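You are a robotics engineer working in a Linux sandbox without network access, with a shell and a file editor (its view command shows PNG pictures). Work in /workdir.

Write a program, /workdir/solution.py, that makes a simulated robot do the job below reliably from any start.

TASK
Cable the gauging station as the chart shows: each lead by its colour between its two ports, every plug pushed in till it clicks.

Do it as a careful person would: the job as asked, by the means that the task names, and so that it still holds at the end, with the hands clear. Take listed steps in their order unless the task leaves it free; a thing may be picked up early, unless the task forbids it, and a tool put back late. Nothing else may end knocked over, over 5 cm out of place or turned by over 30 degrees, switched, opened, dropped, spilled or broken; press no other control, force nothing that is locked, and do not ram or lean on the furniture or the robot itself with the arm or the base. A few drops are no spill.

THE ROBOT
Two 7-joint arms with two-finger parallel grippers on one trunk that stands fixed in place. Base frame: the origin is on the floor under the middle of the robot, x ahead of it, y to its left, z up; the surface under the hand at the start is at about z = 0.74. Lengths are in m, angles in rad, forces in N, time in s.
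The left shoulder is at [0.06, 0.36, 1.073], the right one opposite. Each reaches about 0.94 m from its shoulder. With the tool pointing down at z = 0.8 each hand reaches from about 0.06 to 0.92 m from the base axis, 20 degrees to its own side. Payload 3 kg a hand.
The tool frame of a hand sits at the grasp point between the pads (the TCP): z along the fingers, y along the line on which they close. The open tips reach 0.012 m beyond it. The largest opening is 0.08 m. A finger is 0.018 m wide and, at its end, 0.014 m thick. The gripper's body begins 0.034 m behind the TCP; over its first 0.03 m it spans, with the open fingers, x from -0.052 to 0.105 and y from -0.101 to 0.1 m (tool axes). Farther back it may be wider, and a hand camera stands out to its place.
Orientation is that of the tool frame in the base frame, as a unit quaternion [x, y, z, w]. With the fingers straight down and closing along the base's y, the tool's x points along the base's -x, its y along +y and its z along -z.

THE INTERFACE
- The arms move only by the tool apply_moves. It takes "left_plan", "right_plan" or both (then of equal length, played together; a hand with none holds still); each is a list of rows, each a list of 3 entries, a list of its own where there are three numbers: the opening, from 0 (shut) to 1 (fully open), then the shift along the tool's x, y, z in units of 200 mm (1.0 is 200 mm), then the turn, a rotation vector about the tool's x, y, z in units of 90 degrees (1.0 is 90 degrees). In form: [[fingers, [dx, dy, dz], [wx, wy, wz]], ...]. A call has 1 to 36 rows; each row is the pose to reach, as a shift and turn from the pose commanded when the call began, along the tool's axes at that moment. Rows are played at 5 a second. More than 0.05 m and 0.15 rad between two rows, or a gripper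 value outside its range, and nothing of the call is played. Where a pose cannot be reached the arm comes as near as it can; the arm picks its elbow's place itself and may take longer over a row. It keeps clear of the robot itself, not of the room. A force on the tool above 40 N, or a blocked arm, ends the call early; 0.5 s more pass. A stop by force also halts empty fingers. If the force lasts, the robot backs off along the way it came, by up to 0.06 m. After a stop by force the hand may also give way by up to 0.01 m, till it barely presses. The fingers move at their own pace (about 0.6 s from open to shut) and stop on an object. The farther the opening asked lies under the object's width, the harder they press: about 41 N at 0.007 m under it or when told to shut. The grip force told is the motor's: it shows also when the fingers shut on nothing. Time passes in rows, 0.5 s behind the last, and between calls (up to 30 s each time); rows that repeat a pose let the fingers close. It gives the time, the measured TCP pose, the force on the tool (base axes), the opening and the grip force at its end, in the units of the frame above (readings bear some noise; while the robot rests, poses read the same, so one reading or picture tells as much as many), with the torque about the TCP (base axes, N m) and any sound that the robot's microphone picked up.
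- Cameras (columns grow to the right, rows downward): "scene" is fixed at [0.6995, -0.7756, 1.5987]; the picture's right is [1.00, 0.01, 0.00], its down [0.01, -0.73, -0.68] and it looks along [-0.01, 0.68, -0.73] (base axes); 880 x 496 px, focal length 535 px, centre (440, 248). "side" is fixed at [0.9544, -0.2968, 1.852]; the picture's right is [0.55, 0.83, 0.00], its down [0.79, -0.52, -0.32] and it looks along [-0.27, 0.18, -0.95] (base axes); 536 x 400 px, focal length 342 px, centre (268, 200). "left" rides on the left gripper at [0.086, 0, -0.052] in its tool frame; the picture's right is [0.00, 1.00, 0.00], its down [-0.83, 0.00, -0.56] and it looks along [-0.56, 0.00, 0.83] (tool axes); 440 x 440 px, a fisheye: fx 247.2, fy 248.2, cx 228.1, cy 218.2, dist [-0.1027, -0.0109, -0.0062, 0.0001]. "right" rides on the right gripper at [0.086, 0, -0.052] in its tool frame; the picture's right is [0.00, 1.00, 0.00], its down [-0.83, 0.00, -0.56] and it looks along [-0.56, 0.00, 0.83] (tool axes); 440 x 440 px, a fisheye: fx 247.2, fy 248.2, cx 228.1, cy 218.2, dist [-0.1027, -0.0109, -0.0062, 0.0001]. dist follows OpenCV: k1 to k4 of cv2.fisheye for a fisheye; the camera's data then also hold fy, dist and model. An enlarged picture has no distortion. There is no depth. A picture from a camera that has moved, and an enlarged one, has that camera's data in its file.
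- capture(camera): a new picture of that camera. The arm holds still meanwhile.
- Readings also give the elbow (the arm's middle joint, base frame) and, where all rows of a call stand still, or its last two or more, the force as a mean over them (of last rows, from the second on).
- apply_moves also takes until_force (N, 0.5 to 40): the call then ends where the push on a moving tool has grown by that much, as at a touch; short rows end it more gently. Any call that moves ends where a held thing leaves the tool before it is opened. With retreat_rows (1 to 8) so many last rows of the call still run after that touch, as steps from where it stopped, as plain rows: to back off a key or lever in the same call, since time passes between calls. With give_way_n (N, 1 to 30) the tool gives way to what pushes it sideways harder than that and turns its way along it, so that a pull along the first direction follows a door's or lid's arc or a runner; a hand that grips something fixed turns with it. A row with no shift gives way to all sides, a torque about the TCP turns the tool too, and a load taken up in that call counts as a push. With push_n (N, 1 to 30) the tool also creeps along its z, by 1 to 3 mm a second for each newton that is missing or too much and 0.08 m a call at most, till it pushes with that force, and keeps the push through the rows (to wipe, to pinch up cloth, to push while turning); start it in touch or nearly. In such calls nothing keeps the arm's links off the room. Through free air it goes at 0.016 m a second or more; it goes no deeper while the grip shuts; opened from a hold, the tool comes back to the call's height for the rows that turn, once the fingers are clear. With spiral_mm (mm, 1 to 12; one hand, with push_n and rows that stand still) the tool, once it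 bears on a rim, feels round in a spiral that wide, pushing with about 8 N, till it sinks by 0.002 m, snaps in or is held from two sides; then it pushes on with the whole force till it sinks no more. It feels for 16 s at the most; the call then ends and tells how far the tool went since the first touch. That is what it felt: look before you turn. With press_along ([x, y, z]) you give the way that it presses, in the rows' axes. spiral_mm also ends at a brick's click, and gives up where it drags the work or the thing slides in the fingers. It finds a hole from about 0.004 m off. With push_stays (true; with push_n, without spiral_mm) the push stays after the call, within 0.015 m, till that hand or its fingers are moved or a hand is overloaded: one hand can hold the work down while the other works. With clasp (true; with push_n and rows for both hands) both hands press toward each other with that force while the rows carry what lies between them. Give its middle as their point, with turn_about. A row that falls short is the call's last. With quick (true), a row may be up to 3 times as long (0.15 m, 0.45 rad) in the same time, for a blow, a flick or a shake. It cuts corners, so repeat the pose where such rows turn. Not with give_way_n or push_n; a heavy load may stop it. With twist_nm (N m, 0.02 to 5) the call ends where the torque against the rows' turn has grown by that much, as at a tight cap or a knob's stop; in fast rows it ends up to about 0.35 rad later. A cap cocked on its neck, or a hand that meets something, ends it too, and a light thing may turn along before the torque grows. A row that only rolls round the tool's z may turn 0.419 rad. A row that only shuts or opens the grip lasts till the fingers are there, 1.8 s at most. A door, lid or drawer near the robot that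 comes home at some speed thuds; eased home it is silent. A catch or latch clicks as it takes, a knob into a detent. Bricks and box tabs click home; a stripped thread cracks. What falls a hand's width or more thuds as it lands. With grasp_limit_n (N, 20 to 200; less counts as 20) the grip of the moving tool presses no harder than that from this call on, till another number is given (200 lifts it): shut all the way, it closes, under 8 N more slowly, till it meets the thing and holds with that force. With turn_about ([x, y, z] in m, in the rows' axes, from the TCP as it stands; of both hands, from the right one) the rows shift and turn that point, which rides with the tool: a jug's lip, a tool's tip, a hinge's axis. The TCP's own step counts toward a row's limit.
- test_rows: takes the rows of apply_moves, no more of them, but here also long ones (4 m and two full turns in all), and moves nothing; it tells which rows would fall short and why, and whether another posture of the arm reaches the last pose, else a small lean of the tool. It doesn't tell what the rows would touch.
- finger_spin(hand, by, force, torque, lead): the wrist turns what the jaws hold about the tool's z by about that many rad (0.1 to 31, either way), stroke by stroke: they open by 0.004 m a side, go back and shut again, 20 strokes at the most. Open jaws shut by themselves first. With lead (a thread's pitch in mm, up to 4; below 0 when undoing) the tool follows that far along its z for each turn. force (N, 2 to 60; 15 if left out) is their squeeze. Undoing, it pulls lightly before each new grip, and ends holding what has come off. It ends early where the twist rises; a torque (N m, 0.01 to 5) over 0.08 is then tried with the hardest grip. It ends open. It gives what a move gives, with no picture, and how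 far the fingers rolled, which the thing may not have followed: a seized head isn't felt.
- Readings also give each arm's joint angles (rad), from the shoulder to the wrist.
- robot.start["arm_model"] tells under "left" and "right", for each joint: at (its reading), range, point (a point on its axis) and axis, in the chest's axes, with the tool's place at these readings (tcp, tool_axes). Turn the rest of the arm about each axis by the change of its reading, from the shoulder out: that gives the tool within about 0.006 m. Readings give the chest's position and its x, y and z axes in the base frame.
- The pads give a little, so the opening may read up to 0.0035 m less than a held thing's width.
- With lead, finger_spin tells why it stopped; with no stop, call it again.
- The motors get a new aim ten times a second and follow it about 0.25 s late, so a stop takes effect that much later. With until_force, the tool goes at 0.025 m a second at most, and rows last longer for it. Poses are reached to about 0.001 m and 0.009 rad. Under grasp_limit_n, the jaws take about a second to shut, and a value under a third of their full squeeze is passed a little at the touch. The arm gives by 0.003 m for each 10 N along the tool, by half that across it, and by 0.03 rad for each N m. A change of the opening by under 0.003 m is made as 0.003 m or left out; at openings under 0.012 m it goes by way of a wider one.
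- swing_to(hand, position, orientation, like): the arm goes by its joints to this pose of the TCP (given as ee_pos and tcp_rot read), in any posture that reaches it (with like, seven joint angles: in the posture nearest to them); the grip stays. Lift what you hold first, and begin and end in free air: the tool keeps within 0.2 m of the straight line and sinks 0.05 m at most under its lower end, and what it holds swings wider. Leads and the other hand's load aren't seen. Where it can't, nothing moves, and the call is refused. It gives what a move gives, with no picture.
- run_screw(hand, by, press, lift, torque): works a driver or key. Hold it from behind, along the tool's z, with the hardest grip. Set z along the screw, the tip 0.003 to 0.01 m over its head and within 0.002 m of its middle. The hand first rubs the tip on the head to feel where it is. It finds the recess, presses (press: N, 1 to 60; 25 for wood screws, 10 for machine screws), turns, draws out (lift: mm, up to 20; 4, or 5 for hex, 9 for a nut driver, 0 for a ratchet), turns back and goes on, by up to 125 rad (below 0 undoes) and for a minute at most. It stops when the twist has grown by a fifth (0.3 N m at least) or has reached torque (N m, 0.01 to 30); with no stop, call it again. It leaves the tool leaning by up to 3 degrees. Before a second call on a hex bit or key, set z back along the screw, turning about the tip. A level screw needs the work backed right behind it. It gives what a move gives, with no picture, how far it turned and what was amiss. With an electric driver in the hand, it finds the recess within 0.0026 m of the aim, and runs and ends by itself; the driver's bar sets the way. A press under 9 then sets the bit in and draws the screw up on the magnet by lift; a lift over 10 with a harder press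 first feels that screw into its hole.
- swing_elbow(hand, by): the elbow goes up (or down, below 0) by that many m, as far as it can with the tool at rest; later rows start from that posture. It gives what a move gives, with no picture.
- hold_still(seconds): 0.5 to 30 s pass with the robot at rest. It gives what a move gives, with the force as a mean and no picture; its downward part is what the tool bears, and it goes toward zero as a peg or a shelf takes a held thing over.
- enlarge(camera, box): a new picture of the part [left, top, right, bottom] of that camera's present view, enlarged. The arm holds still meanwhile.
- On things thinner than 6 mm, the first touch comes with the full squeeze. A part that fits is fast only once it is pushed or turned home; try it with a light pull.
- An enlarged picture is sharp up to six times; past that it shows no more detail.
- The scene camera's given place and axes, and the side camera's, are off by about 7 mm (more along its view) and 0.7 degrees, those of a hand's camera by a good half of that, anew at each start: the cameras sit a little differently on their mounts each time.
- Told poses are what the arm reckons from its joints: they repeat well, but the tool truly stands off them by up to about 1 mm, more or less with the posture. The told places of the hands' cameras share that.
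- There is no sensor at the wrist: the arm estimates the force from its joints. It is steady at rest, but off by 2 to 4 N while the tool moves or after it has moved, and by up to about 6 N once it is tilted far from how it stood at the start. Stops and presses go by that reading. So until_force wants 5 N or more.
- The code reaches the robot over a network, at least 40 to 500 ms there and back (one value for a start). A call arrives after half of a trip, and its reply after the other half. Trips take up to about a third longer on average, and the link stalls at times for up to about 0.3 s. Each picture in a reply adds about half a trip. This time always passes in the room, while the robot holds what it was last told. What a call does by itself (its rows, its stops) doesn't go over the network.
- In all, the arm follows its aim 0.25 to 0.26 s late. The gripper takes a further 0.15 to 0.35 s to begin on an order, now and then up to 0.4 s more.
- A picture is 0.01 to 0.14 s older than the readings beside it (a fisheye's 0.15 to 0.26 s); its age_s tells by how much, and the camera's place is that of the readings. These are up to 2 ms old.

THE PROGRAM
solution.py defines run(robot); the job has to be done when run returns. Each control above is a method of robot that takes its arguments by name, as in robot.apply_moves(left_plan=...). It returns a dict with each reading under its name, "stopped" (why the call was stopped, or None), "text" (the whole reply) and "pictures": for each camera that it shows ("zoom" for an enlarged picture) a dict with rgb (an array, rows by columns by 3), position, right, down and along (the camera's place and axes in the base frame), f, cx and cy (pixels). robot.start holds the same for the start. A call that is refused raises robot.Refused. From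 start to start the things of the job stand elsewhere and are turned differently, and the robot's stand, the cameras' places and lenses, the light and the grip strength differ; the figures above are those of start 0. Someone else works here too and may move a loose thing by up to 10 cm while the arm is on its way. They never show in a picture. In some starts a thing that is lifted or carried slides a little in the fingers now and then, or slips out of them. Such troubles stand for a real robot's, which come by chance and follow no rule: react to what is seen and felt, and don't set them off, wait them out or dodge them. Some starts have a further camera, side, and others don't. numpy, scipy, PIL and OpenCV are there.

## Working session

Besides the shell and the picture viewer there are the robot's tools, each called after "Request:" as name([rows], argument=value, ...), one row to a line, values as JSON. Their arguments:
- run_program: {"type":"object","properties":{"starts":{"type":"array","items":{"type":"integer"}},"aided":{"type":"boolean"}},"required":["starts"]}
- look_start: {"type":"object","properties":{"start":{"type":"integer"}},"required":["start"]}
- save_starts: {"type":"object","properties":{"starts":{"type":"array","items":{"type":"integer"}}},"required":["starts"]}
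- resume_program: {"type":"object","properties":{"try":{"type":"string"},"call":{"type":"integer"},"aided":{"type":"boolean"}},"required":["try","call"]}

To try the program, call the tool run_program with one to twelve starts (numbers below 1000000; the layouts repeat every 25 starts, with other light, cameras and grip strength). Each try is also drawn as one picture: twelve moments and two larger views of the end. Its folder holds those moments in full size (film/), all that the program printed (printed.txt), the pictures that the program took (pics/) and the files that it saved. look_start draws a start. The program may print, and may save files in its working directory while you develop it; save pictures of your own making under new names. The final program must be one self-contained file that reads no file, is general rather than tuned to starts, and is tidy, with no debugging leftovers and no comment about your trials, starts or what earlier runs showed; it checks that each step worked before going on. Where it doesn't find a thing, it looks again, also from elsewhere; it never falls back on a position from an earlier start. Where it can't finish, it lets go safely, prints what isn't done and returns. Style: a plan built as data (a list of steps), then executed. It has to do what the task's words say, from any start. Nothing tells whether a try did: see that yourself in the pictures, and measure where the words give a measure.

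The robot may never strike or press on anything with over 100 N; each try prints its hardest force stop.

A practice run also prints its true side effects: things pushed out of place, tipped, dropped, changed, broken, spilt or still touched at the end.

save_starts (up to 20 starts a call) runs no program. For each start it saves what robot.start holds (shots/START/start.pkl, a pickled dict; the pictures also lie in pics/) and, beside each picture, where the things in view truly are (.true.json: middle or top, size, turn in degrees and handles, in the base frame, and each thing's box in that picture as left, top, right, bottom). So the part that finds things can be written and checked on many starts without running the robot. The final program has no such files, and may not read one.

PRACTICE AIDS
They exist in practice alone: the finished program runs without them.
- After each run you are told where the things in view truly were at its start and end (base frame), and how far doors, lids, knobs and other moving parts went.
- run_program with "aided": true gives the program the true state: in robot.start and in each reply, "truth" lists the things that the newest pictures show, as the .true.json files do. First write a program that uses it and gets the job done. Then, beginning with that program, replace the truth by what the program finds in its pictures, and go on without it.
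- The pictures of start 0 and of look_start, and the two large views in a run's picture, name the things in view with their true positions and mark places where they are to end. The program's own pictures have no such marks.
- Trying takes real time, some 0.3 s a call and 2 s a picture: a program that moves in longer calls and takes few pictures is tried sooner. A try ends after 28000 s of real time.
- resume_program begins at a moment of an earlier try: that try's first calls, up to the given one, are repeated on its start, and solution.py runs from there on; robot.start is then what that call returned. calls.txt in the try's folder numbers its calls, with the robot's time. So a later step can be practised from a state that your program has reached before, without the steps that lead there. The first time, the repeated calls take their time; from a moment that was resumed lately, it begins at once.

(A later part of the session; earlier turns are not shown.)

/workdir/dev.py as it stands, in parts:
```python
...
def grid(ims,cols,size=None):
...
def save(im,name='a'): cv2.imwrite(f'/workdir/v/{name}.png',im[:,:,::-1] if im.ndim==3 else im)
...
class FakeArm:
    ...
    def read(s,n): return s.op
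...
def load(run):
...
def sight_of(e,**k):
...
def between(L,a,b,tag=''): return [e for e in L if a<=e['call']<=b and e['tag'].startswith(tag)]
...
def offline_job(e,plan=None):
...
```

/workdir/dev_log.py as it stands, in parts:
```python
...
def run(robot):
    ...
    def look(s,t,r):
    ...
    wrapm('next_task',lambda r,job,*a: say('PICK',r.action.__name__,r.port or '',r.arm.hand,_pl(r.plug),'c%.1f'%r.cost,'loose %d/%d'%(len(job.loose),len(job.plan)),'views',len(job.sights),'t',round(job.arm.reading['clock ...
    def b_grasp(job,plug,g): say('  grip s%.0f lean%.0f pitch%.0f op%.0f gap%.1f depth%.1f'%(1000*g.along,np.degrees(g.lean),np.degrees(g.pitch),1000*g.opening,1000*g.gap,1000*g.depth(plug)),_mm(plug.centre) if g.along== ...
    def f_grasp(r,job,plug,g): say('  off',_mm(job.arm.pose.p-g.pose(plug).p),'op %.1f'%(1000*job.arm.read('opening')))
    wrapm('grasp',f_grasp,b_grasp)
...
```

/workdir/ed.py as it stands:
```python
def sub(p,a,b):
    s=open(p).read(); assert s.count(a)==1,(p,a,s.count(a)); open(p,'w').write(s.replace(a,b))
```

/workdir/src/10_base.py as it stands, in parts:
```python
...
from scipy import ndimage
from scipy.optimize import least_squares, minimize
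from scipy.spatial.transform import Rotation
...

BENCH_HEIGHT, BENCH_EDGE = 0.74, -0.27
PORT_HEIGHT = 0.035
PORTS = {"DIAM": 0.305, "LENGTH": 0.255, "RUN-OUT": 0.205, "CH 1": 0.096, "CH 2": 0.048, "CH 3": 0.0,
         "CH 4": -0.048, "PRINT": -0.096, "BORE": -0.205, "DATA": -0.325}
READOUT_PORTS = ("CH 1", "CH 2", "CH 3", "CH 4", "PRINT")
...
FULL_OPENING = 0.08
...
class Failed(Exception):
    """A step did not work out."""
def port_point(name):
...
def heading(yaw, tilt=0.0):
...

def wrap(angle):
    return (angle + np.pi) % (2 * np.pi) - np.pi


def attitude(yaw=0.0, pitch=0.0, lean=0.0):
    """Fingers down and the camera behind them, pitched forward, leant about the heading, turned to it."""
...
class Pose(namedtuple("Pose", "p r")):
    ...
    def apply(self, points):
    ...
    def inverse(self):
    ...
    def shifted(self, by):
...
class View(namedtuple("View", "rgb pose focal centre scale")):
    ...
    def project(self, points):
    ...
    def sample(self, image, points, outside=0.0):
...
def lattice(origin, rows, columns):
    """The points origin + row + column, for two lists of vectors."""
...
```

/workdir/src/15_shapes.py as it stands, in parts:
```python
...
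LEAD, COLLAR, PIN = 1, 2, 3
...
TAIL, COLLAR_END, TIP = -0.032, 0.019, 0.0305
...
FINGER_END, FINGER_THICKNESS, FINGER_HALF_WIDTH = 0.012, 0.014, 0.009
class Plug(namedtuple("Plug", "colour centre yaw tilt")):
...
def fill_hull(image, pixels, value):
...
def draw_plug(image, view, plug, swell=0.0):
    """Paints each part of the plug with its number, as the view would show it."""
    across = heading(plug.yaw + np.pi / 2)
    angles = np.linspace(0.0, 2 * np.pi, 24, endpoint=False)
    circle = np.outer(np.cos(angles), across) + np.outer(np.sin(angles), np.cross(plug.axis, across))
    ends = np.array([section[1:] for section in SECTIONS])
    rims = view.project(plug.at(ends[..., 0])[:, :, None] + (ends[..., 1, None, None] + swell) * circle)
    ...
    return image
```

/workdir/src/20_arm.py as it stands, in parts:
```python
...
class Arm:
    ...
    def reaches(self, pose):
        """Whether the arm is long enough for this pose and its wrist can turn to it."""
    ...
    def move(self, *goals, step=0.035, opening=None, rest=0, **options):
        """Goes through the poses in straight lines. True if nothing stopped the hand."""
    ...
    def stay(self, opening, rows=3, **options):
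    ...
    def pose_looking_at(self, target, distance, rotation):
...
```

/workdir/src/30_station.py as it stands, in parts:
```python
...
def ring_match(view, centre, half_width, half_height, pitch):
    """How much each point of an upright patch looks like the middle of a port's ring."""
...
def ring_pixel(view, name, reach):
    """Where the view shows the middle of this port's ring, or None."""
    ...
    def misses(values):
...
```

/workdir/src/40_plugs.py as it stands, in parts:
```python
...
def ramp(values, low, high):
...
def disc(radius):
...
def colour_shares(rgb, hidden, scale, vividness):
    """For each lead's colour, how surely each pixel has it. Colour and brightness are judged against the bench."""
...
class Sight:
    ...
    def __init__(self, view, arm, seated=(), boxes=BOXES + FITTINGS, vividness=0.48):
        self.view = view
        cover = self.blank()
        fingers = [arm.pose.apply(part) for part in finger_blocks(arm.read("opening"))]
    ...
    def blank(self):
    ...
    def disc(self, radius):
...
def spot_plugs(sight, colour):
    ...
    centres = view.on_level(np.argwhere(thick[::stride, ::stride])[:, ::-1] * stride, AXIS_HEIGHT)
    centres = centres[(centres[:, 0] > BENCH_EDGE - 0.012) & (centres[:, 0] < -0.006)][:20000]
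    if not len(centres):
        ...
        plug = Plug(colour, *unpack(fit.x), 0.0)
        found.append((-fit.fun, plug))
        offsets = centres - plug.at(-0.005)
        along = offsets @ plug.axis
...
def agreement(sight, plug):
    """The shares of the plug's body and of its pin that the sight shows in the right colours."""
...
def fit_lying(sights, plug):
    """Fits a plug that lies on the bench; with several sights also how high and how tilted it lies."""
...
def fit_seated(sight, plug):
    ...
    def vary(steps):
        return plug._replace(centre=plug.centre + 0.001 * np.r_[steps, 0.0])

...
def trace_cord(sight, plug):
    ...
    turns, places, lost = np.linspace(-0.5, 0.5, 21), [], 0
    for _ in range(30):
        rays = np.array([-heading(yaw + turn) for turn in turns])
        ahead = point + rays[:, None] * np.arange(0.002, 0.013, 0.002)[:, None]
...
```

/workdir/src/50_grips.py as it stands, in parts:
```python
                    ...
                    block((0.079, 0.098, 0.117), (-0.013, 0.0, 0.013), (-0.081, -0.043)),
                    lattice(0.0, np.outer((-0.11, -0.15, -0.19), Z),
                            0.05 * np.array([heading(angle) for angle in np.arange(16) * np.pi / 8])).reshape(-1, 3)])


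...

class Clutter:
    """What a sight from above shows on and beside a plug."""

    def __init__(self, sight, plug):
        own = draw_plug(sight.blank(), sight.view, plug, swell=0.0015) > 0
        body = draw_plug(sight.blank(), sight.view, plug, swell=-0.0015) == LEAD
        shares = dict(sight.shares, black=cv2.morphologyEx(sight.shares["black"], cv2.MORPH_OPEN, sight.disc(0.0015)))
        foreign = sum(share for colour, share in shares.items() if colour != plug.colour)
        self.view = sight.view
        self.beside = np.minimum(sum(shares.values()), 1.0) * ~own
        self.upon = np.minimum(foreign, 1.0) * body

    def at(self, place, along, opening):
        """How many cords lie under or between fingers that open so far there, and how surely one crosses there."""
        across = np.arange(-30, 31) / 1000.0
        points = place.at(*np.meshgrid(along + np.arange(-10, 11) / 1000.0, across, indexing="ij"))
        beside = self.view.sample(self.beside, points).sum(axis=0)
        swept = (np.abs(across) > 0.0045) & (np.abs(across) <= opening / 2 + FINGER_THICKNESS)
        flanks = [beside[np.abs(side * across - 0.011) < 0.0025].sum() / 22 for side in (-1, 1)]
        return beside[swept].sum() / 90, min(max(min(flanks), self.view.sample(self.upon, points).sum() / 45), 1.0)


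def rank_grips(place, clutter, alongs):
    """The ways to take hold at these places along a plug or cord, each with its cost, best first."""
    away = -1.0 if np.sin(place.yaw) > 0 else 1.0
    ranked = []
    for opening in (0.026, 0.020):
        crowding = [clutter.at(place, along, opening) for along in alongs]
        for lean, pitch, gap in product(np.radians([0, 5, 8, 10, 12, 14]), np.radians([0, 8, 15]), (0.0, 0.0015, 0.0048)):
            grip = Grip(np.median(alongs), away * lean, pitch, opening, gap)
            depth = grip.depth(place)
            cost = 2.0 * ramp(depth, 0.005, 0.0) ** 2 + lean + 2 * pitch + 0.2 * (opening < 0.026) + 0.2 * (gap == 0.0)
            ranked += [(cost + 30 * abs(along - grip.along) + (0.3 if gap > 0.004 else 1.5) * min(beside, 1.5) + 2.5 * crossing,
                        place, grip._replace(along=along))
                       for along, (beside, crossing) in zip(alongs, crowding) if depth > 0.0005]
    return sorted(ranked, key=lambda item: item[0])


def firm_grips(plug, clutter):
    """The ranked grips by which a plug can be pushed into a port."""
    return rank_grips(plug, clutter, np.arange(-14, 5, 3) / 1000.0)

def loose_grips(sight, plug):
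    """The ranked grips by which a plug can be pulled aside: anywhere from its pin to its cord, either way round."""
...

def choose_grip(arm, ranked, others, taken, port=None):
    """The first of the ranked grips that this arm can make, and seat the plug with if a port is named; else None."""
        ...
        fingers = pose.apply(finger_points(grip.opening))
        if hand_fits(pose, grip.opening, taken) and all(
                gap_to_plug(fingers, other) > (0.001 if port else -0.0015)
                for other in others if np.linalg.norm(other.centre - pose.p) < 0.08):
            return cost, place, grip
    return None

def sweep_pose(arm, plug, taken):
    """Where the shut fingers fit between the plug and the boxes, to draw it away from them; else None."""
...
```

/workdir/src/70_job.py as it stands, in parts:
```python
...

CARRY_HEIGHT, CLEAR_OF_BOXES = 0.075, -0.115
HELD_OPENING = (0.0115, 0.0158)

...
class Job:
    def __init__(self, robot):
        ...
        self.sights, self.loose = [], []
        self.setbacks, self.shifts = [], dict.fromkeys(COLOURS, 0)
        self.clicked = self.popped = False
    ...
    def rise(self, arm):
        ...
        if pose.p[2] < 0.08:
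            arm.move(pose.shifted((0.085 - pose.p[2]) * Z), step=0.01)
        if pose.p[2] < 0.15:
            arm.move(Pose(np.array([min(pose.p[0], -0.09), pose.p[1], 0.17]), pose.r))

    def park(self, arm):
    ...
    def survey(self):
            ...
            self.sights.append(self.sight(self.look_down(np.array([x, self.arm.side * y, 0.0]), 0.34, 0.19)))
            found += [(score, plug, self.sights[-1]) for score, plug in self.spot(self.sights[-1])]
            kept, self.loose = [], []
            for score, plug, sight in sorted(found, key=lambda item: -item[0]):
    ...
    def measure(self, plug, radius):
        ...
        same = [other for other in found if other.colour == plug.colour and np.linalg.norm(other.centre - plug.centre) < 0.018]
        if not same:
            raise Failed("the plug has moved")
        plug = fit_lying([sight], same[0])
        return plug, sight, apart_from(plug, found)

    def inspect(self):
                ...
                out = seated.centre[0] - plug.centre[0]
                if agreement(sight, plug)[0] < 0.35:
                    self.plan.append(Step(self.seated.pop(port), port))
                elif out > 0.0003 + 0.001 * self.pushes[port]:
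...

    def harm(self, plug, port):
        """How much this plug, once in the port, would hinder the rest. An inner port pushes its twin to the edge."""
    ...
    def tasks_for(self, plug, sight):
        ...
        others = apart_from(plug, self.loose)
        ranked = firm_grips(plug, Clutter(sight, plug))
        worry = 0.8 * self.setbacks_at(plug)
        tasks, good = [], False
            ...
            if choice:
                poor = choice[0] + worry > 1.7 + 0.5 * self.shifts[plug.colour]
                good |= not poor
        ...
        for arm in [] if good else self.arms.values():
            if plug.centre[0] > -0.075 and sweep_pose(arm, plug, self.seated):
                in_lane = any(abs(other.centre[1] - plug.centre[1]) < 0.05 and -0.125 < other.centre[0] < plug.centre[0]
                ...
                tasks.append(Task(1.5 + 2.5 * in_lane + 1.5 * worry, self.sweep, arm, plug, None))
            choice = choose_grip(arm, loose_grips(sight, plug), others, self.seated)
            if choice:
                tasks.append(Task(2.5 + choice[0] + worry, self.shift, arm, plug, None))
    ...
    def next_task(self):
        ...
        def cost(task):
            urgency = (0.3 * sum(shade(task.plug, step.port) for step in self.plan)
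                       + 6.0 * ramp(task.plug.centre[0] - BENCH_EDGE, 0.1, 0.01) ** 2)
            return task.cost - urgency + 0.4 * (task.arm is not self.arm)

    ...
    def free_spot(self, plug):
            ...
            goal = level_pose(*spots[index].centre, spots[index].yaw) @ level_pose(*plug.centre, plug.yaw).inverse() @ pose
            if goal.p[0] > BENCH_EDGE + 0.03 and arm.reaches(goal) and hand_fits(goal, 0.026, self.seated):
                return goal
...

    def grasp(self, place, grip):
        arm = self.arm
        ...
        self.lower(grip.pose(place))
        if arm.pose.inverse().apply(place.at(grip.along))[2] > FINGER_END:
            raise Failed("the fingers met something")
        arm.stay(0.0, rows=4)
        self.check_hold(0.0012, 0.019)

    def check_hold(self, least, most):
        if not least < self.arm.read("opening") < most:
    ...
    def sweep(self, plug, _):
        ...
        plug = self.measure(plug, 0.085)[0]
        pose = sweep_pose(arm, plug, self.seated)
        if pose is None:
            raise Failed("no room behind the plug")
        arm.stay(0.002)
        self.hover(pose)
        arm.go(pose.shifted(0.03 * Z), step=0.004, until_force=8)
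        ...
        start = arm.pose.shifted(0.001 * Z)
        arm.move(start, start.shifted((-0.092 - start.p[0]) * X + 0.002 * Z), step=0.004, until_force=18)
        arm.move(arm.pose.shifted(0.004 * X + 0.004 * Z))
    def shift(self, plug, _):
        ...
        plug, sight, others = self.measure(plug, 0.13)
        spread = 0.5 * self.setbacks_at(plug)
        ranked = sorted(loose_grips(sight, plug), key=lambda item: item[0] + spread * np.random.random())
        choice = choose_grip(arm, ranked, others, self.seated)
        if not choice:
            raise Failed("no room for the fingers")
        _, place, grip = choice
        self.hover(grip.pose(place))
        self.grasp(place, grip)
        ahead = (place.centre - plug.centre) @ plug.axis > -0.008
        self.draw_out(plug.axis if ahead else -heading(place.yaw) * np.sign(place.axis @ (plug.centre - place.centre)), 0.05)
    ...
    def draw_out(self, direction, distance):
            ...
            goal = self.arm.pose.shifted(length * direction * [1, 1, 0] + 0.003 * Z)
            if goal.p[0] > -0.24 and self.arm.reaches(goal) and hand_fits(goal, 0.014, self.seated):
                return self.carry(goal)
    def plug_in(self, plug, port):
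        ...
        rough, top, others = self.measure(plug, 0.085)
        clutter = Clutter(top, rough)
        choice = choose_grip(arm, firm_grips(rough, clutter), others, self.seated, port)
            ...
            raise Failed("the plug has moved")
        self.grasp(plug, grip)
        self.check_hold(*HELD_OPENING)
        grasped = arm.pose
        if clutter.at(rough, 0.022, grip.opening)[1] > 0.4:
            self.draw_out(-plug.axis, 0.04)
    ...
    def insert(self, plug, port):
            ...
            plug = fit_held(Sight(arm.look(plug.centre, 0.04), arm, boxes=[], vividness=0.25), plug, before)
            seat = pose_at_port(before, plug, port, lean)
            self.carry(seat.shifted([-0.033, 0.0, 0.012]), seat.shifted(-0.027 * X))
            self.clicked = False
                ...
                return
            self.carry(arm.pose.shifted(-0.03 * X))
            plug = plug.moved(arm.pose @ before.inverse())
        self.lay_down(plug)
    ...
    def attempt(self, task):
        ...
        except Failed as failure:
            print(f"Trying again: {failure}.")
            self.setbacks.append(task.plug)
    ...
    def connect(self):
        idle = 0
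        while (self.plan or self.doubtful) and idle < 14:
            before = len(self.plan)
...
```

View /workdir/v/a.png

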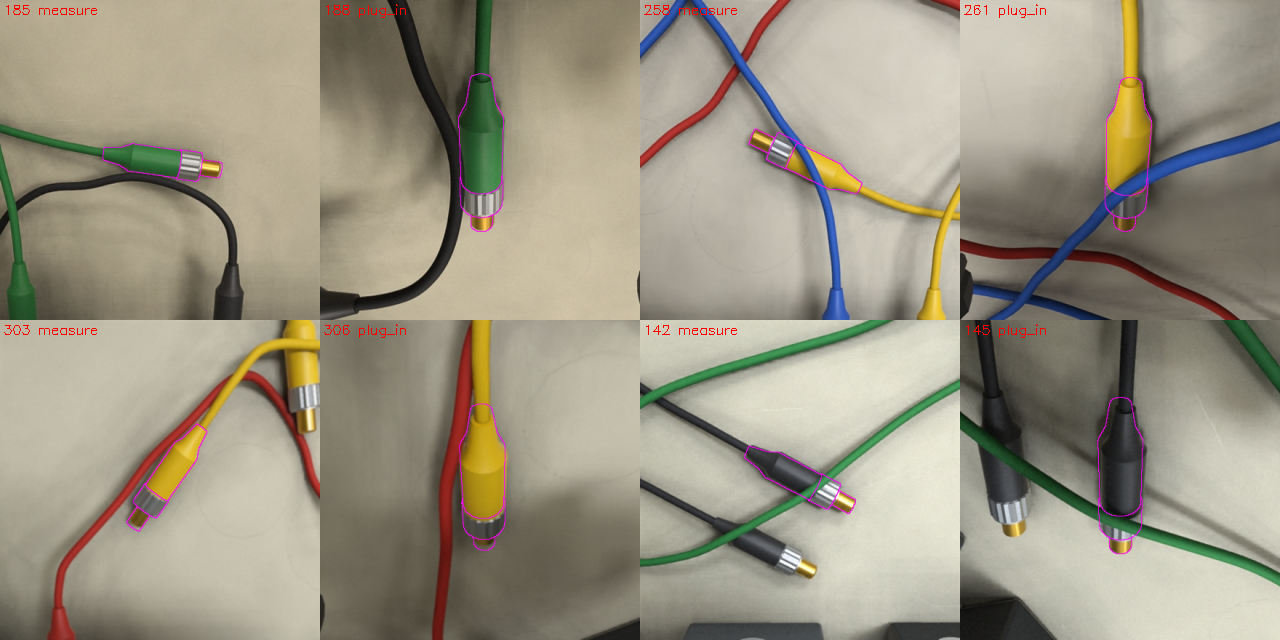

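```bash
cd /workdir && python - <<'E'
from ed import sub
sub('src/10_base.py','0.74, -0.27','0.74, -0.26')
p='src/40_plugs.py'
sub(p,"        self.view = view\n        cover","        self.view, self.seated = view, seated\n        cover")
sub(p,"(centres[:, 0] > BENCH_EDGE - 0.012)","(centres[:, 0] > BENCH_EDGE)")
sub(p,"        found.append((-fit.fun, plug))\n","        if plug.centre[0] > BENCH_EDGE - 0.004:\n            found.append((-fit.fun, plug))\n")
sub(p,"centre=plug.centre + 0.001 * np.r_[steps, 0.0])","centre=plug.centre + 0.001 * np.r_[np.clip(steps, (-14, -4), (3, 4)), 0.0])")
sub(p,"    for _ in range(30):\n        rays","    for _ in range(36):\n        rays")
p='src/50_grips.py'
s=open(p).read()
a=s.index('class Clutter:'); b=s.index('def firm_grips')
s=s[:a]+'''class Clutter:
    """What a sight from above shows on and beside a plug, and where the fingers have been held up before."""

    def __init__(self, sight, plug, misses):
        own = draw_plug(sight.blank(), sight.view, plug, swell=0.0015) > 0
        body = draw_plug(sight.blank(), sight.view, plug, swell=-0.0015) == LEAD
        shares = dict(sight.shares, black=cv2.morphologyEx(sight.shares["black"], cv2.MORPH_OPEN, sight.disc(0.0015)))
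        foreign = sum(share for colour, share in shares.items() if colour != plug.colour)
        self.view, self.misses = sight.view, misses
        self.beside = np.minimum(sum(shares.values()), 1.0) * ~own
        self.upon = np.minimum(foreign, 1.0) * body
        self.raised = np.zeros_like(self.beside)
        for seated in sight.seated:
            near = sight.blank()
            fill_hull(near, sight.view.project(seated.at(TAIL) + 0.09 * CIRCLE), 1)
            self.raised += shares[seated.colour] * near * (~own | (seated.colour != plug.colour))

    def at(self, place, along, opening):
        """For fingers that open so far there: how many cords lie in their way, how many of these hang in the air
        from a seated plug, and how surely one crosses the place."""
        across = np.arange(-30, 31) / 1000.0
        points = place.at(*np.meshgrid(along + np.arange(-10, 11) / 1000.0, across, indexing="ij"))
        beside, raised, upon = (self.view.sample(layer, points).sum(axis=0) for layer in (self.beside, self.raised, self.upon))
        covered = np.abs(across) <= opening / 2 + FINGER_THICKNESS
        flanks = [beside[np.abs(side * across - 0.011) < 0.0025].sum() / 22 for side in (-1, 1)]
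        return (min(beside[covered & (np.abs(across) > 0.0045)].sum() / 90, 1.5), min(raised[covered].sum() / 90, 1.5),
                min(max(min(flanks), upon.sum() / 45), 1.0))


def count_near(point, points, reach=0.012):
    return sum(np.linalg.norm((other - point)[:2]) < reach for other in points)


def rank_grips(place, clutter, alongs):
    """The ways to take hold at these places along a plug or cord, each with its cost, best first."""
    away = -1.0 if np.sin(place.yaw) > 0 else 1.0
    middle = np.median(alongs)
    own_costs = [30 * abs(along - middle) + 1.2 * count_near(place.at(along), clutter.misses) for along in alongs]
    ranked = []
    for opening in (0.026, 0.020):
        crowding = [clutter.at(place, along, opening) for along in alongs]
        for lean, pitch, gap in product(np.radians([0, 5, 8, 10, 12, 14]), np.radians([0, 8, 15]), (0.0, 0.0015, 0.0048)):
            grip = Grip(middle, away * lean, pitch, opening, gap)
            depth = grip.depth(place)
            cost = 2.0 * ramp(depth, 0.005, 0.0) ** 2 + lean + 2 * pitch + 0.2 * (opening < 0.026) + 0.2 * (gap == 0.0)
            weights = (0.3 if gap > 0.004 else 1.5, 1.0, 2.5)
            ranked += [(cost + own_cost + np.dot(weights, cords), place, grip._replace(along=along))
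                       for along, own_cost, cords in zip(alongs, own_costs, crowding) if depth > 0.0005]
    return sorted(ranked, key=lambda item: item[0])


'''+s[b:]
a=s.index('def loose_grips'); b=s.index('def choose_grip')
s=s[:a]+'''def loose_grips(sight, plug, clutter):
    """The ranked grips by which a plug can be pulled aside: anywhere from its pin to its cord, either way round."""
    places = [Plug(plug.colour, plug.at(along), plug.yaw, 0.0) for along in (0.033, 0.029, 0.013, 0.005, -0.004, -0.013, -0.022)]
    ranked = [(cost + 8 * np.linalg.norm(place.centre - plug.centre), turned, grip)
              for place in places + trace_cord(sight, plug)[3::2]
              for turned in (place, place._replace(yaw=wrap(place.yaw + np.pi)))
              for cost, _, grip in rank_grips(turned, clutter, [0.0])]
    return sorted(ranked, key=lambda item: item[0])


'''+s[b:]
a=s.index('def sweep_pose')
s=s[:a]+'''def sweep_pose(arm, plug, taken, misses):
    """Where the shut fingers fit between the boxes and the plug or its cord, to draw it away from them; else None."""
    options = []
    for x, along in product(np.arange(-0.014, plug.centre[0] + 0.008, -0.003),
                            (-0.003, -0.015, 0.01, -0.025, 0.022, 0.033, -0.04, -0.055, -0.07)):
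        pose = Pose(np.array([x, plug.at(along)[1], 0.0155]), attitude(pitch=0.26))
        if arm.reaches(pose) and hand_fits(pose, 0.0, taken):
            gap = gap_to_plug(pose.apply(finger_points(0.0)), plug)
            options.append((0.2 * abs(along + 0.003) - min(gap, 0.003) + 0.005 * count_near(pose.p, misses), pose))
    return min(options, key=lambda option: option[0])[1] if options else None


'''
open(p,'w').write(s)
sub(p,'''        if hand_fits(pose, grip.opening, taken) and all(
                gap_to_plug(fingers, other) > (0.001 if port else -0.0015)
                for other in others if np.linalg.norm(other.centre - pose.p) < 0.08):
''','''        near = [other for other in others if np.linalg.norm(other.centre - pose.p) < 0.08]
        if all(gap_to_plug(fingers, other) > 0.0008 for other in near) and hand_fits(pose, grip.opening, taken):
''')
sub(p,'''                    lattice(0.0, np.outer((-0.11, -0.15, -0.19), Z),
                            0.05 * np.array([heading(angle) for angle in np.arange(16) * np.pi / 8])).reshape(-1, 3)])
''','''                    lattice(0.0, np.outer((-0.11, -0.15, -0.19), Z), 0.05 * CIRCLE).reshape(-1, 3)])
''')
sub('src/10_base.py','''def wrap(angle):''','''CIRCLE = np.array([heading(angle) for angle in np.arange(24) * np.pi / 12])


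def wrap(angle):''')
sub('src/15_shapes.py','''    angles = np.linspace(0.0, 2 * np.pi, 24, endpoint=False)
    circle = np.outer(np.cos(angles), across) + np.outer(np.sin(angles), np.cross(plug.axis, across))
''','''    circle = CIRCLE @ [across, np.cross(plug.axis, across), plug.axis]
''')
p='src/70_job.py'
sub(p,"self.setbacks, self.shifts = [], dict","self.setbacks, self.misses, self.shifts = [], [], dict")
sub(p,'''            arm.move(pose.shifted((0.085 - pose.p[2]) * Z), step=0.01)
        if pose.p[2] < 0.15:
            arm.move(Pose(np.array([min(pose.p[0], -0.09), pose.p[1], 0.17]), pose.r))
''','''            arm.move(pose.shifted((0.085 - pose.p[2]) * Z), step=0.008)
        if pose.p[2] < 0.15:
            arm.stay(FULL_OPENING, rows=2)
            arm.move(Pose(np.array([min(pose.p[0], -0.09), pose.p[1], 0.17]), pose.r), step=0.02)
''')
sub(p,"            found += [(score, plug, self.sights[-1]) for score, plug in self.spot(self.sights[-1])]\n",
"            found += [(score - 0.02 * self.setbacks_at(plug), plug, self.sights[-1]) for score, plug in self.spot(self.sights[-1])]\n")
sub(p,'''        if not same:
            raise Failed("the plug has moved")
        plug = fit_lying([sight], same[0])
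        return''','''        plug = fit_lying([sight], same[0] if same else plug)
        if not same and agreement(sight, plug)[0] < 0.55:
            raise Failed("the plug has moved")
        return''')
sub(p,"                if agreement(sight, plug)[0] < 0.35:\n","                if agreement(sight, plug)[0] < 0.35 or ring_pixel(sight.view, port, 0.003) is not None:\n")
sub(p,'''        ranked = firm_grips(plug, Clutter(sight, plug))
''','''        clutter = Clutter(sight, plug, self.misses)
        ranked = firm_grips(plug, clutter)
''')
sub(p,"poor = choice[0] + worry > 1.7 + 0.5 * self.shifts[plug.colour]","poor = choice[0] + worry > self.tolerance(plug)")
sub(p,"    def harm(self, plug, port):",'''    def tolerance(self, plug):
        """The cost up to which a grip counts as good. It grows each time that making room has been tried."""
        return 1.7 + 0.5 * self.shifts[plug.colour]

    def harm(self, plug, port):''')
sub(p,"plug.centre[0] > -0.075 and sweep_pose(arm, plug, self.seated):","plug.centre[0] > -0.075 and sweep_pose(arm, plug, self.seated, self.misses):")
sub(p,"choose_grip(arm, loose_grips(sight, plug), others, self.seated)\n            if choice","choose_grip(arm, loose_grips(sight, plug, clutter), others, self.seated)\n            if choice")
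sub(p,'''                       + 6.0 * ramp(task.plug.centre[0] - BENCH_EDGE, 0.1, 0.01) ** 2)
''','''                       + 6.0 * ramp(task.plug.centre[0] - BENCH_EDGE, 0.09, 0.0) ** 2
                       + 2.0 * ramp(task.plug.centre[0], -0.09, -0.05))
''')
sub(p,'''        if arm.pose.inverse().apply(place.at(grip.along))[2] > FINGER_END:
            raise Failed("the fingers met something")
        arm.stay(0.0, rows=4)
        self.check_hold(0.0012, 0.019)
''','''        self.misses.append(place.at(grip.along))
        if arm.pose.inverse().apply(place.at(grip.along))[2] > FINGER_END:
            raise Failed("the fingers met something")
        arm.stay(0.0, rows=4)
        self.check_hold(*openings)
        self.misses.pop()
''')
sub(p,"def grasp(self, place, grip):","def grasp(self, place, grip, openings=HELD_OPENING):")
sub(p,"        self.grasp(plug, grip)\n        self.check_hold(*HELD_OPENING)\n","        self.grasp(plug, grip)\n")
sub(p,"        self.grasp(place, grip)\n        ahead","        self.grasp(place, grip, ANY_HOLD)\n        ahead")
sub(p,"        self.check_hold(0.0012, 0.019)\n\n    def lay_down","        self.check_hold(*ANY_HOLD)\n\n    def lay_down")
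sub(p,"HELD_OPENING = (0.0115, 0.0158)","HELD_OPENING, ANY_HOLD = (0.0115, 0.0158), (0.0012, 0.019)")
sub(p,"""        pose = sweep_pose(arm, plug, self.seated)
        if pose is None:
            raise Failed("no room behind the plug")
        arm.stay(0.002)
""","""        pose = sweep_pose(arm, plug, self.seated, self.misses)
        if pose is None:
            raise Failed("no room behind the plug")
        end = -0.092 - 0.025 * min(self.shifts[plug.colour], 2)
        self.misses.append(pose.p)
        arm.stay(0.002)
""")
sub(p,"(-0.092 - start.p[0])","(end - start.p[0])")
sub(p,'''        spread = 0.5 * self.setbacks_at(plug)
        ranked = sorted(loose_grips(sight, plug), key=lambda item: item[0] + spread * np.random.random())
        choice = choose_grip(arm, ranked, others, self.seated)
''','''        choice = choose_grip(arm, loose_grips(sight, plug, Clutter(sight, plug, self.misses)), others, self.seated)
''')
sub(p,"goal.p[0] > -0.24 and","goal.p[0] > BENCH_EDGE + 0.03 and")
sub(p,"clutter = Clutter(top, rough)","clutter = Clutter(top, rough, self.misses)")
sub(p,'''        if not choice:
            raise Failed("no room for the fingers")
        grip = choice[2]
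''','''        if not choice or choice[0] > self.tolerance(plug) + 0.4 + 0.8 * self.setbacks_at(plug):
            raise Failed("no room for the fingers")
        grip = choice[2]
''')
sub(p,"        if clutter.at(rough, 0.022, grip.opening)[1] > 0.4:","        if any(clutter.at(rough, along, grip.opening)[2] > 0.4 for along in (0.014, 0.024)):")
sub(p,"            seat = pose_at_port(before, plug, port, lean)\n","            seat = pose_at_port(before, plug, port, lean).shifted(SAG * Z)\n")
sub(p,"CARRY_HEIGHT, CLEAR_OF_BOXES = 0.075, -0.115","CARRY_HEIGHT, CLEAR_OF_BOXES, SAG = 0.075, -0.115, 0.0006")
sub(p,"            self.carry(arm.pose.shifted(-0.03 * X))\n","            arm.go(arm.pose.shifted(-0.03 * X), step=0.002)\n")
sub(p,"idle < 14","idle < 24")
sub('dev_log.py',"def b_grasp(job,plug,g):","def b_grasp(job,plug,g,*a):")
sub('dev_log.py',"def f_grasp(r,job,plug,g):","def f_grasp(r,job,plug,g,*a):")
E
cat > t7.py <<'E'
from dev import *
import time
# ring test on inspections
sc=[]
for d in sorted(glob.glob('runs/01[45]*')):
    for e in load(d[5:]):
        if e['tag']=='inspect':
            for n in PORTS:
                px=e['view'].project(port_point(n))
                if 45<px.min() and px.max()<395:
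                    s,_=ring_match(e['view'],port_point(n),0.003,0.003,0.0004)
                    sc.append((round(float(s.max()),2),d[9:],e['call'],n,n in e['seated'],ring_pixel(e['view'],n,0.003) is not None))
print('seated',sorted([s for s in sc if s[4]])[-9:]); print('empty',sorted([s for s in sc if not s[4]]))
def plan(run,a,b):
    L=load(run); E=between(L,a,b,'survey'); job=offline_job(E[0]); it=iter(E)
    def look_down(t,h,r):
        e=next(it); job.e=e; return e['view']
    job.look_down=look_down; job.sight=lambda v: sight_of(job.e)
    t=time.time(); S=job.survey()
    for p,s in S:
        for k in job.tasks_for(p,s): print(run,k.action.__name__,k.arm.hand,k.port,p.colour,np.round(1000*p.centre[:2]),round(k.cost,2))
    print(round(time.time()-t,1)); return job,S
job,S=plan('015_start18',211,224)
for p,s in S:
    c=choose_grip(job.arm,loose_grips(s,p,Clutter(s,p,[])),apart_from(p,job.loose),job.seated)
    print(p.colour,c and (round(c[0],2),np.round(1000*c[1].centre),np.round(c[2],3)),sweep_pose(job.arm,p,job.seated,[]))
E
python t7.py
```

```text
seated [(0.68, 'start12', 337, 'CH 2', True, False), (0.68, 'start12', 357, 'CH 2', True, False), (0.69, 'start10', 271, 'DATA', True, False), (0.72, 'start6', 431, 'CH 3', True, False), (0.96, 'start13', 229, 'PRINT', True, True), (0.96, 'start13', 343, 'PRINT', True, True), (0.96, 'start13', 363, 'PRINT', True, True), (0.96, 'start16', 369, 'CH 3', True, True), (0.97, 'start16', 369, 'CH 2', True, True)]
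empty [(0.93, 'start13', 226, 'RUN-OUT', False, True), (0.96, 'start13', 229, 'CH 3', False, True), (0.96, 'start16', 369, 'CH 1', False, True), (0.96, 'start16', 372, 'CH 3', False, True), (0.96, 'start16', 380, 'CH 3', False, True)]
015_start18 shift left None red [-187.   61.] 4.22
015_start18 shift right None red [-187.   61.] 4.22
015_start18 shift left None red [-167.   51.] 2.76
015_start18 shift right None red [-167.   51.] 2.76
015_start18 sweep right None black [ -41. -210.] 1.5
015_start18 shift right None black [ -41. -210.] 5.3
3.5
red (np.float64(1.72), array([-184.,  173.,    2.]), array([ 0.   , -0.   ,  0.   ,  0.026,  0.   ])) Pose(p=array([-0.074 ,  0.0637,  0.0155]), r=Rotation.from_matrix(array([[-0.9664,  0.    ,  0.2571],
                            [ 0.    ,  1.    ,  0.    ],
                            [-0.2571,  0.    , -0.9664]])))
red (np.float64(0.26), array([-169.,   18.,    7.]), array([ 0.   , -0.   ,  0.   ,  0.026,  0.002])) Pose(p=array([-0.074 ,  0.0544,  0.0155]), r=Rotation.from_matrix(array([[-0.9664,  0.    ,  0.2571],
                            [ 0.    ,  1.    ,  0.    ],
                            [-0.2571,  0.    , -0.9664]])))
black (np.float64(2.8), array([ -37., -421.,    2.]), array([ 0.   , -0.   ,  0.   ,  0.026,  0.   ])) Pose(p=array([-0.014 , -0.2503,  0.0155]), r=Rotation.from_matrix(array([[-0.9664,  0.    ,  0.2571],
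                            [ 0.    ,  1.    ,  0.    ],
                            [-0.2571,  0.    , -0.9664]])))
```

```bash
cd /workdir && python - <<'E'
from ed import sub
sub('src/40_plugs.py',"(-14, -4), (3, 4)","(-14, -4), (8, 4)")
sub('src/70_job.py',"                if agreement(sight, plug)[0] < 0.35 or ring_pixel(sight.view, port, 0.003) is not None:\n",
"""                bare = ring_match(sight.view, port_point(port), 0.003, 0.003, 0.0004)[0].max() > 0.85
                if bare or out < -0.006 or agreement(sight, plug)[0] < 0.35:
""")
E
cat > t7.py <<'E'
from dev import *
ims=[]
for d in sorted(glob.glob('runs/015*')):
    E=[e for e in load(d[5:]) if e['tag']=='read_chart']
    ims+=[e['view'].rgb[::-1,::-1] for e in E]
    print([np.round(e['view'].pose.p,2) for e in E])
save(grid(ims[:8],4))
E
python t7.py
```

```text
[array([-0.18, -0.26,  0.33]), array([-0.14, -0.16,  0.3 ])]
[array([-0.18, -0.26,  0.33]), array([-0.15, -0.16,  0.3 ])]
[array([-0.18, -0.26,  0.33]), array([-0.14, -0.16,  0.3 ])]
[array([-0.17, -0.26,  0.33]), array([-0.15, -0.16,  0.3 ])]
[array([-0.18, -0.26,  0.33]), array([-0.15, -0.16,  0.3 ])]
[array([-0.18, -0.26,  0.33]), array([-0.14, -0.16,  0.3 ])]
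```

View /workdir/v/a.png

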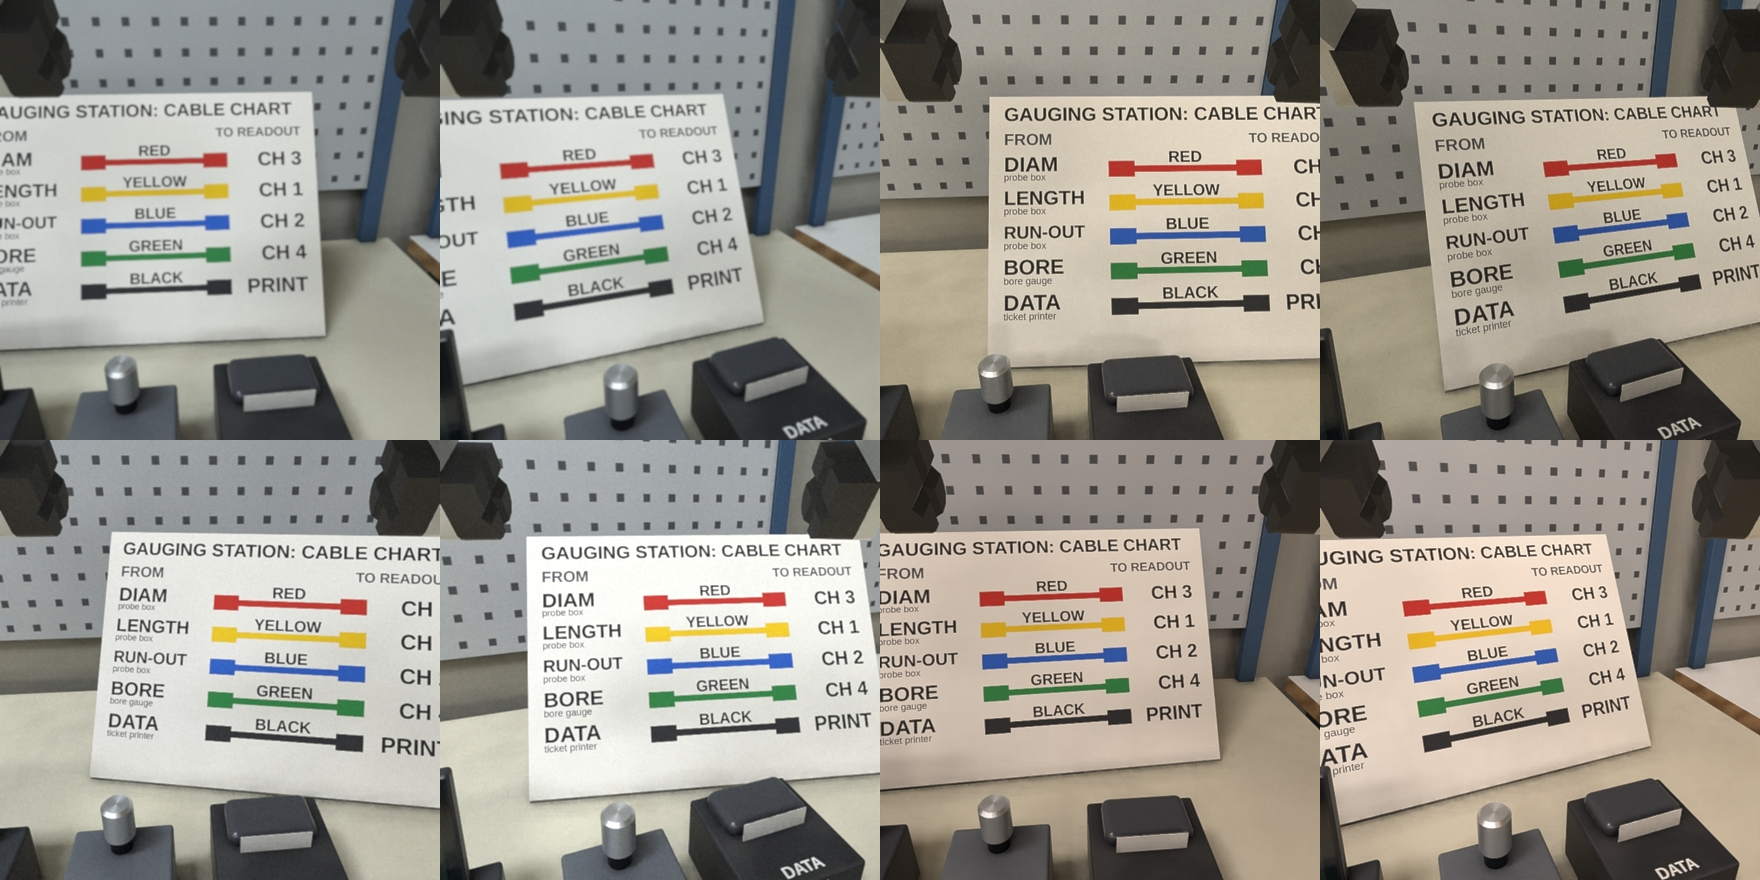

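```bash
cd /workdir && cat > src/45_chart.py <<'E'
# --------------------------------------------------------------------------------------- reading the chart

# Places on the chart are given as (across, row): across is 0 and 1 at the left and right ends of the bars.
CHART_COLUMNS = [((-0.95, -0.16), -0.1, [port for port in PORTS if port not in READOUT_PORTS]),
                 ((1.16, 1.78), 0.0, READOUT_PORTS)]
CHART_DISTANCE = 0.45


def bar_ends(share, scale):
    """The middles of the thick ends of the chart's bar in that colour, or None. The picture is upside down."""
    count, labels, sizes, _ = cv2.connectedComponentsWithStats((share > 0.5).astype(np.uint8))
    for label in sorted(range(1, count), key=lambda label: -sizes[label, cv2.CC_STAT_AREA]):
        width = sizes[label, cv2.CC_STAT_WIDTH]
        if 0.11 < width / scale < 0.25:
            pixels = np.argwhere(labels == label)[:, ::-1]
            across = (pixels[:, 0].max() - pixels[:, 0]) / width
            left, middle, right = (pixels[np.abs(across - at) < 0.085] for at in (0.08, 0.5, 0.92))
            if min(len(left), len(right)) > 1.3 * len(middle):
                return [left.mean(axis=0), right.mean(axis=0)]
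    return None


def find_chart(view):
    """The colours of the chart's rows, and a function that turns places on it into points in line with them."""
    shares = colour_shares(view.rgb, np.zeros(view.rgb.shape[:2], bool), view.scale, 0.48)
    bars = {colour: bar_ends(shares[colour], view.scale) for colour in HUES}
    if not all(bars.values()):
        raise Failed("the chart's bars were not found")
    order = sorted(bars, key=lambda colour: -np.mean(bars[colour], axis=0)[1])
    for black_row in range(len(COLOURS)):
        colours = order[:black_row] + ["black"] + order[black_row:]
        places = np.array([[(0.0, colours.index(colour)), (1.0, colours.index(colour))] for colour in order])
        pixels = np.array([bars[colour] for colour in order])
        mapping = cv2.findHomography(places.reshape(-1, 2), pixels.reshape(-1, 2))[0]

        def points(places):
            tangents = (cv2.perspectiveTransform(places, mapping) - view.centre) / view.focal
            return view.pose.p + CHART_DISTANCE * np.insert(tangents, 2, 1.0, axis=-1) @ view.pose.r.as_matrix().T

        black = points(np.array([[(across, black_row) for across in (-0.03, 0.03, 0.97, 1.03)]], float))
        misfit = np.abs(cv2.perspectiveTransform(places, mapping) - pixels).max() / view.scale
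        if misfit < 0.003 and view.sample(shares["black"], black).min() > 0.5:
            return colours, points
    raise Failed("the chart's rows were not found")


def word_shape(ink):
    """The outline of a line of capitals at a standard size, that of its last letter, and its width over its height."""
    _, labels, sizes, _ = cv2.connectedComponentsWithStats(ink.astype(np.uint8))
    top, width, height = sizes[:, cv2.CC_STAT_TOP], sizes[:, cv2.CC_STAT_WIDTH], sizes[:, cv2.CC_STAT_HEIGHT]
    whole = (top > 0) & (top + height < len(ink))
    if not whole.any():
        raise Failed("a word is missing on the chart")
    left, top, width, height = cv2.boundingRect((whole & (height > 0.7 * height[whole].max()))[labels].astype(np.uint8))
    word = ink[top:top + height, left:left + width].astype(np.float32)
    parts = [cv2.GaussianBlur(cv2.resize(part, size, interpolation=cv2.INTER_AREA), (0, 0), 1.2)
             for part, size in [(word, (64, 16)), (word[:, -round(0.72 * height):], (12, 16))]]
    return [((part - part.mean()) / np.linalg.norm(part - part.mean())).ravel() for part in parts], width / height


def likeness(shape, name):
    """How much a word's shape is like that name, from -1 to 1."""
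    drawn = cv2.putText(np.zeros((120, 600), np.uint8), name.replace("-", " "), (20, 90), cv2.FONT_HERSHEY_SIMPLEX, 2.5, 255, 9)
    (parts, ratio), (model, model_ratio) = shape, word_shape(drawn > 127)
    return np.mean([part @ other for part, other in zip(parts, model)]) - 0.5 * abs(np.log(ratio / model_ratio))


def read_column(view, points, span, offset, names):
    """For each row of a column of the chart, its likeness to each of the names."""
    grey, table = view.rgb.mean(axis=2).astype(np.float32), []
    for row in range(len(COLOURS)):
        grid = np.meshgrid(np.arange(*span, 0.004), row + offset + np.arange(-0.45, 0.45, 0.015))
        strip = view.sample(grey, points(np.stack(grid, axis=-1)))
        paper = cv2.dilate(strip, np.ones((25, 25), np.uint8))
        shape = word_shape(strip < 0.62 * paper)
        table.append([likeness(shape, name) for name in names])
    return np.array(table)


def read_chart(arm):
    """The two ports of each lead, as the chart on its easel shows them."""
    for sideways, yaw in [(-0.3, -0.1), (-0.3, -0.35), (-0.22, -0.2), (-0.38, -0.25), (-0.15, 0.0), (-0.45, -0.3)]:
        target = np.array([0.24, sideways, 0.14])
        arm.move(arm.pose_looking_at(target, CHART_DISTANCE, attitude(yaw, 0.55)), opening=FULL_OPENING, rest=2)
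        try:
            colours, points = find_chart(arm.look(target, 0.27))
            columns = []
            for span, offset, names in CHART_COLUMNS:
                view = arm.look(points(np.array([[(np.mean(span), 2.0)]]))[0, 0], 0.125)
                table = read_column(view, points, span, offset, names)
                rows, picks = linear_sum_assignment(table, maximize=True)
                if table[rows, picks].min() < 0.3 or (table.argmax(axis=1) != picks).sum() > 1:
                    raise Failed("the chart's words are unclear")
                columns.append([names[pick] for pick in picks])
            return dict(zip(colours, zip(*columns)))
        except Failed as failure:
            print(f"Trying again: {failure}.")
    raise Failed("the chart could not be read")


E
python - <<'E'
from ed import sub
sub('src/10_base.py','import least_squares, minimize','import least_squares, linear_sum_assignment, minimize')
E
cat > t8.py <<'E'
from dev import *
ims=[]
for d in sorted(glob.glob('runs/015*')):
    for e in [e for e in load(d[5:]) if e['tag']=='read_chart']:
        v=e['view']
        try: colours,points=find_chart(v)
        except Failed as f: print(d,f); continue
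        G=np.stack(np.meshgrid(np.arange(-1.1,2,0.008),np.arange(-0.7,4.7,0.03)),-1)
        im=v.sample(v.rgb,points(G))
        for span,off,names in CHART_COLUMNS:
            for r in range(5): cv2.rectangle(im,(int((span[0]+1.1)/0.008),int((r+off-0.45+0.7)/0.03)),(int((span[1]+1.1)/0.008),int((r+off+0.45+0.7)/0.03)),(255,0,255),1)
        ims.append(im)
        for span,off,names in CHART_COLUMNS:
            px=v.project(points(np.array([[(s,r) for s in span for r in (0,4)]],float)))
            if px.min()<0 or px.max()>440: continue
            T=read_column(v,points,span,off,names); S=np.sort(T,1)
            print(d[9:],[names[i] for i in T.argmax(1)],np.round(S[:,-1],2),np.round(S[:,-1]-S[:,-2],2))
save(grid(ims[:6],3))
E
python t8.py
```

```text
start12 ['CH 1', 'CH 1', 'CH 2', 'CH 1', 'PRINT'] [0.61 0.45 0.57 0.51 0.8 ] [0.14 0.05 0.25 0.12 0.81]
start12 ['CH 1', 'CH 3', 'CH 2', 'CH 1', 'PRINT'] [0.66 0.39 0.53 0.54 0.79] [0.24 0.05 0.24 0.2  0.79]
start13 ['DIAM', 'LENGTH', 'RUN-OUT', 'BORE', 'DATA'] [0.68 0.76 0.82 0.84 0.76] [0.46 0.69 0.95 0.92 0.74]
start13 ['DIAM', 'LENGTH', 'RUN-OUT', 'BORE', 'DATA'] [0.7  0.78 0.84 0.81 0.77] [0.49 0.69 0.97 0.8  0.73]
start14 ['DIAM', 'LENGTH', 'RUN-OUT', 'BORE', 'DATA'] [0.55 0.84 0.85 0.79 0.72] [0.33 0.78 1.02 0.78 0.74]
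start14 ['DIAM', 'LENGTH', 'RUN-OUT', 'BORE', 'DATA'] [0.65 0.84 0.85 0.8  0.7 ] [0.41 0.75 1.03 0.77 0.67]
start14 ['CH 3', 'CH 2', 'CH 2', 'CH 4', 'PRINT'] [0.62 0.38 0.71 0.49 0.83] [0.05 0.   0.31 0.02 0.85]
start16 ['CH 3', 'CH 2', 'CH 2', 'CH 4', 'PRINT'] [0.63 0.44 0.72 0.51 0.85] [0.11 0.09 0.32 0.04 0.91]
start16 ['CH 3', 'CH 2', 'CH 2', 'CH 4', 'PRINT'] [0.64 0.46 0.69 0.62 0.89] [0.14 0.14 0.3  0.32 0.91]
start17 ['CH 3', 'CH 2', 'CH 2', 'CH 1', 'PRINT'] [0.65 0.44 0.63 0.52 0.84] [0.11 0.04 0.28 0.07 0.88]
start17 ['CH 3', 'CH 2', 'CH 2', 'CH 1', 'PRINT'] [0.62 0.42 0.65 0.53 0.85] [0.02 0.03 0.27 0.07 0.84]
start18 ['CH 3', 'CH 2', 'CH 2', 'CH 1', 'PRINT'] [0.59 0.42 0.6  0.5  0.83] [0.04 0.05 0.24 0.02 0.85]
start18 ['CH 1', 'CH 3', 'CH 2', 'CH 4', 'PRINT'] [0.61 0.42 0.63 0.55 0.82] [0.   0.07 0.24 0.15 0.88]
```

View /workdir/v/a.png

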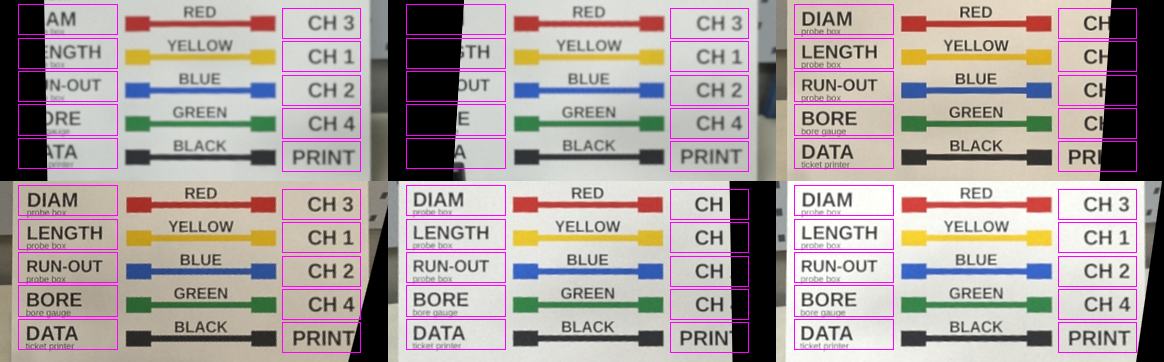

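```bash
cd /workdir && python -c "import cv2;print(cv2.__version__)"; cat > t9.py <<'E'
from dev import *
S=[]
for d in sorted(glob.glob('runs/015*')):
    for e in [e for e in load(d[5:]) if e['tag']=='read_chart']:
        v=e['view']; colours,points=find_chart(v); span,off,names=CHART_COLUMNS[1]
        px=v.project(points(np.array([[(s,r) for s in span for r in (0,4)]],float)))
        if px.min()<0 or px.max()>440: continue
        for row in range(4):
            g=np.meshgrid(np.arange(*span,0.004),row+off+np.arange(-0.45,0.45,0.015))
            st=v.sample(v.rgb.mean(2).astype(np.float32),points(np.stack(g,-1))); S.append((st<0.62*cv2.dilate(st,np.ones((25,25),np.uint8))).astype(np.uint8)*255)
T=[cv2.resize(cv2.putText(np.zeros((120,310),np.uint8),n,(20,90),f,2.5,255,9),(S[0].shape[1],S[0].shape[0])) for f in (0,2,3) for n in READOUT_PORTS[:4]]
save(grid(S[:24]+T,8))
E
python t9.py
```

```text
4.12.0
```

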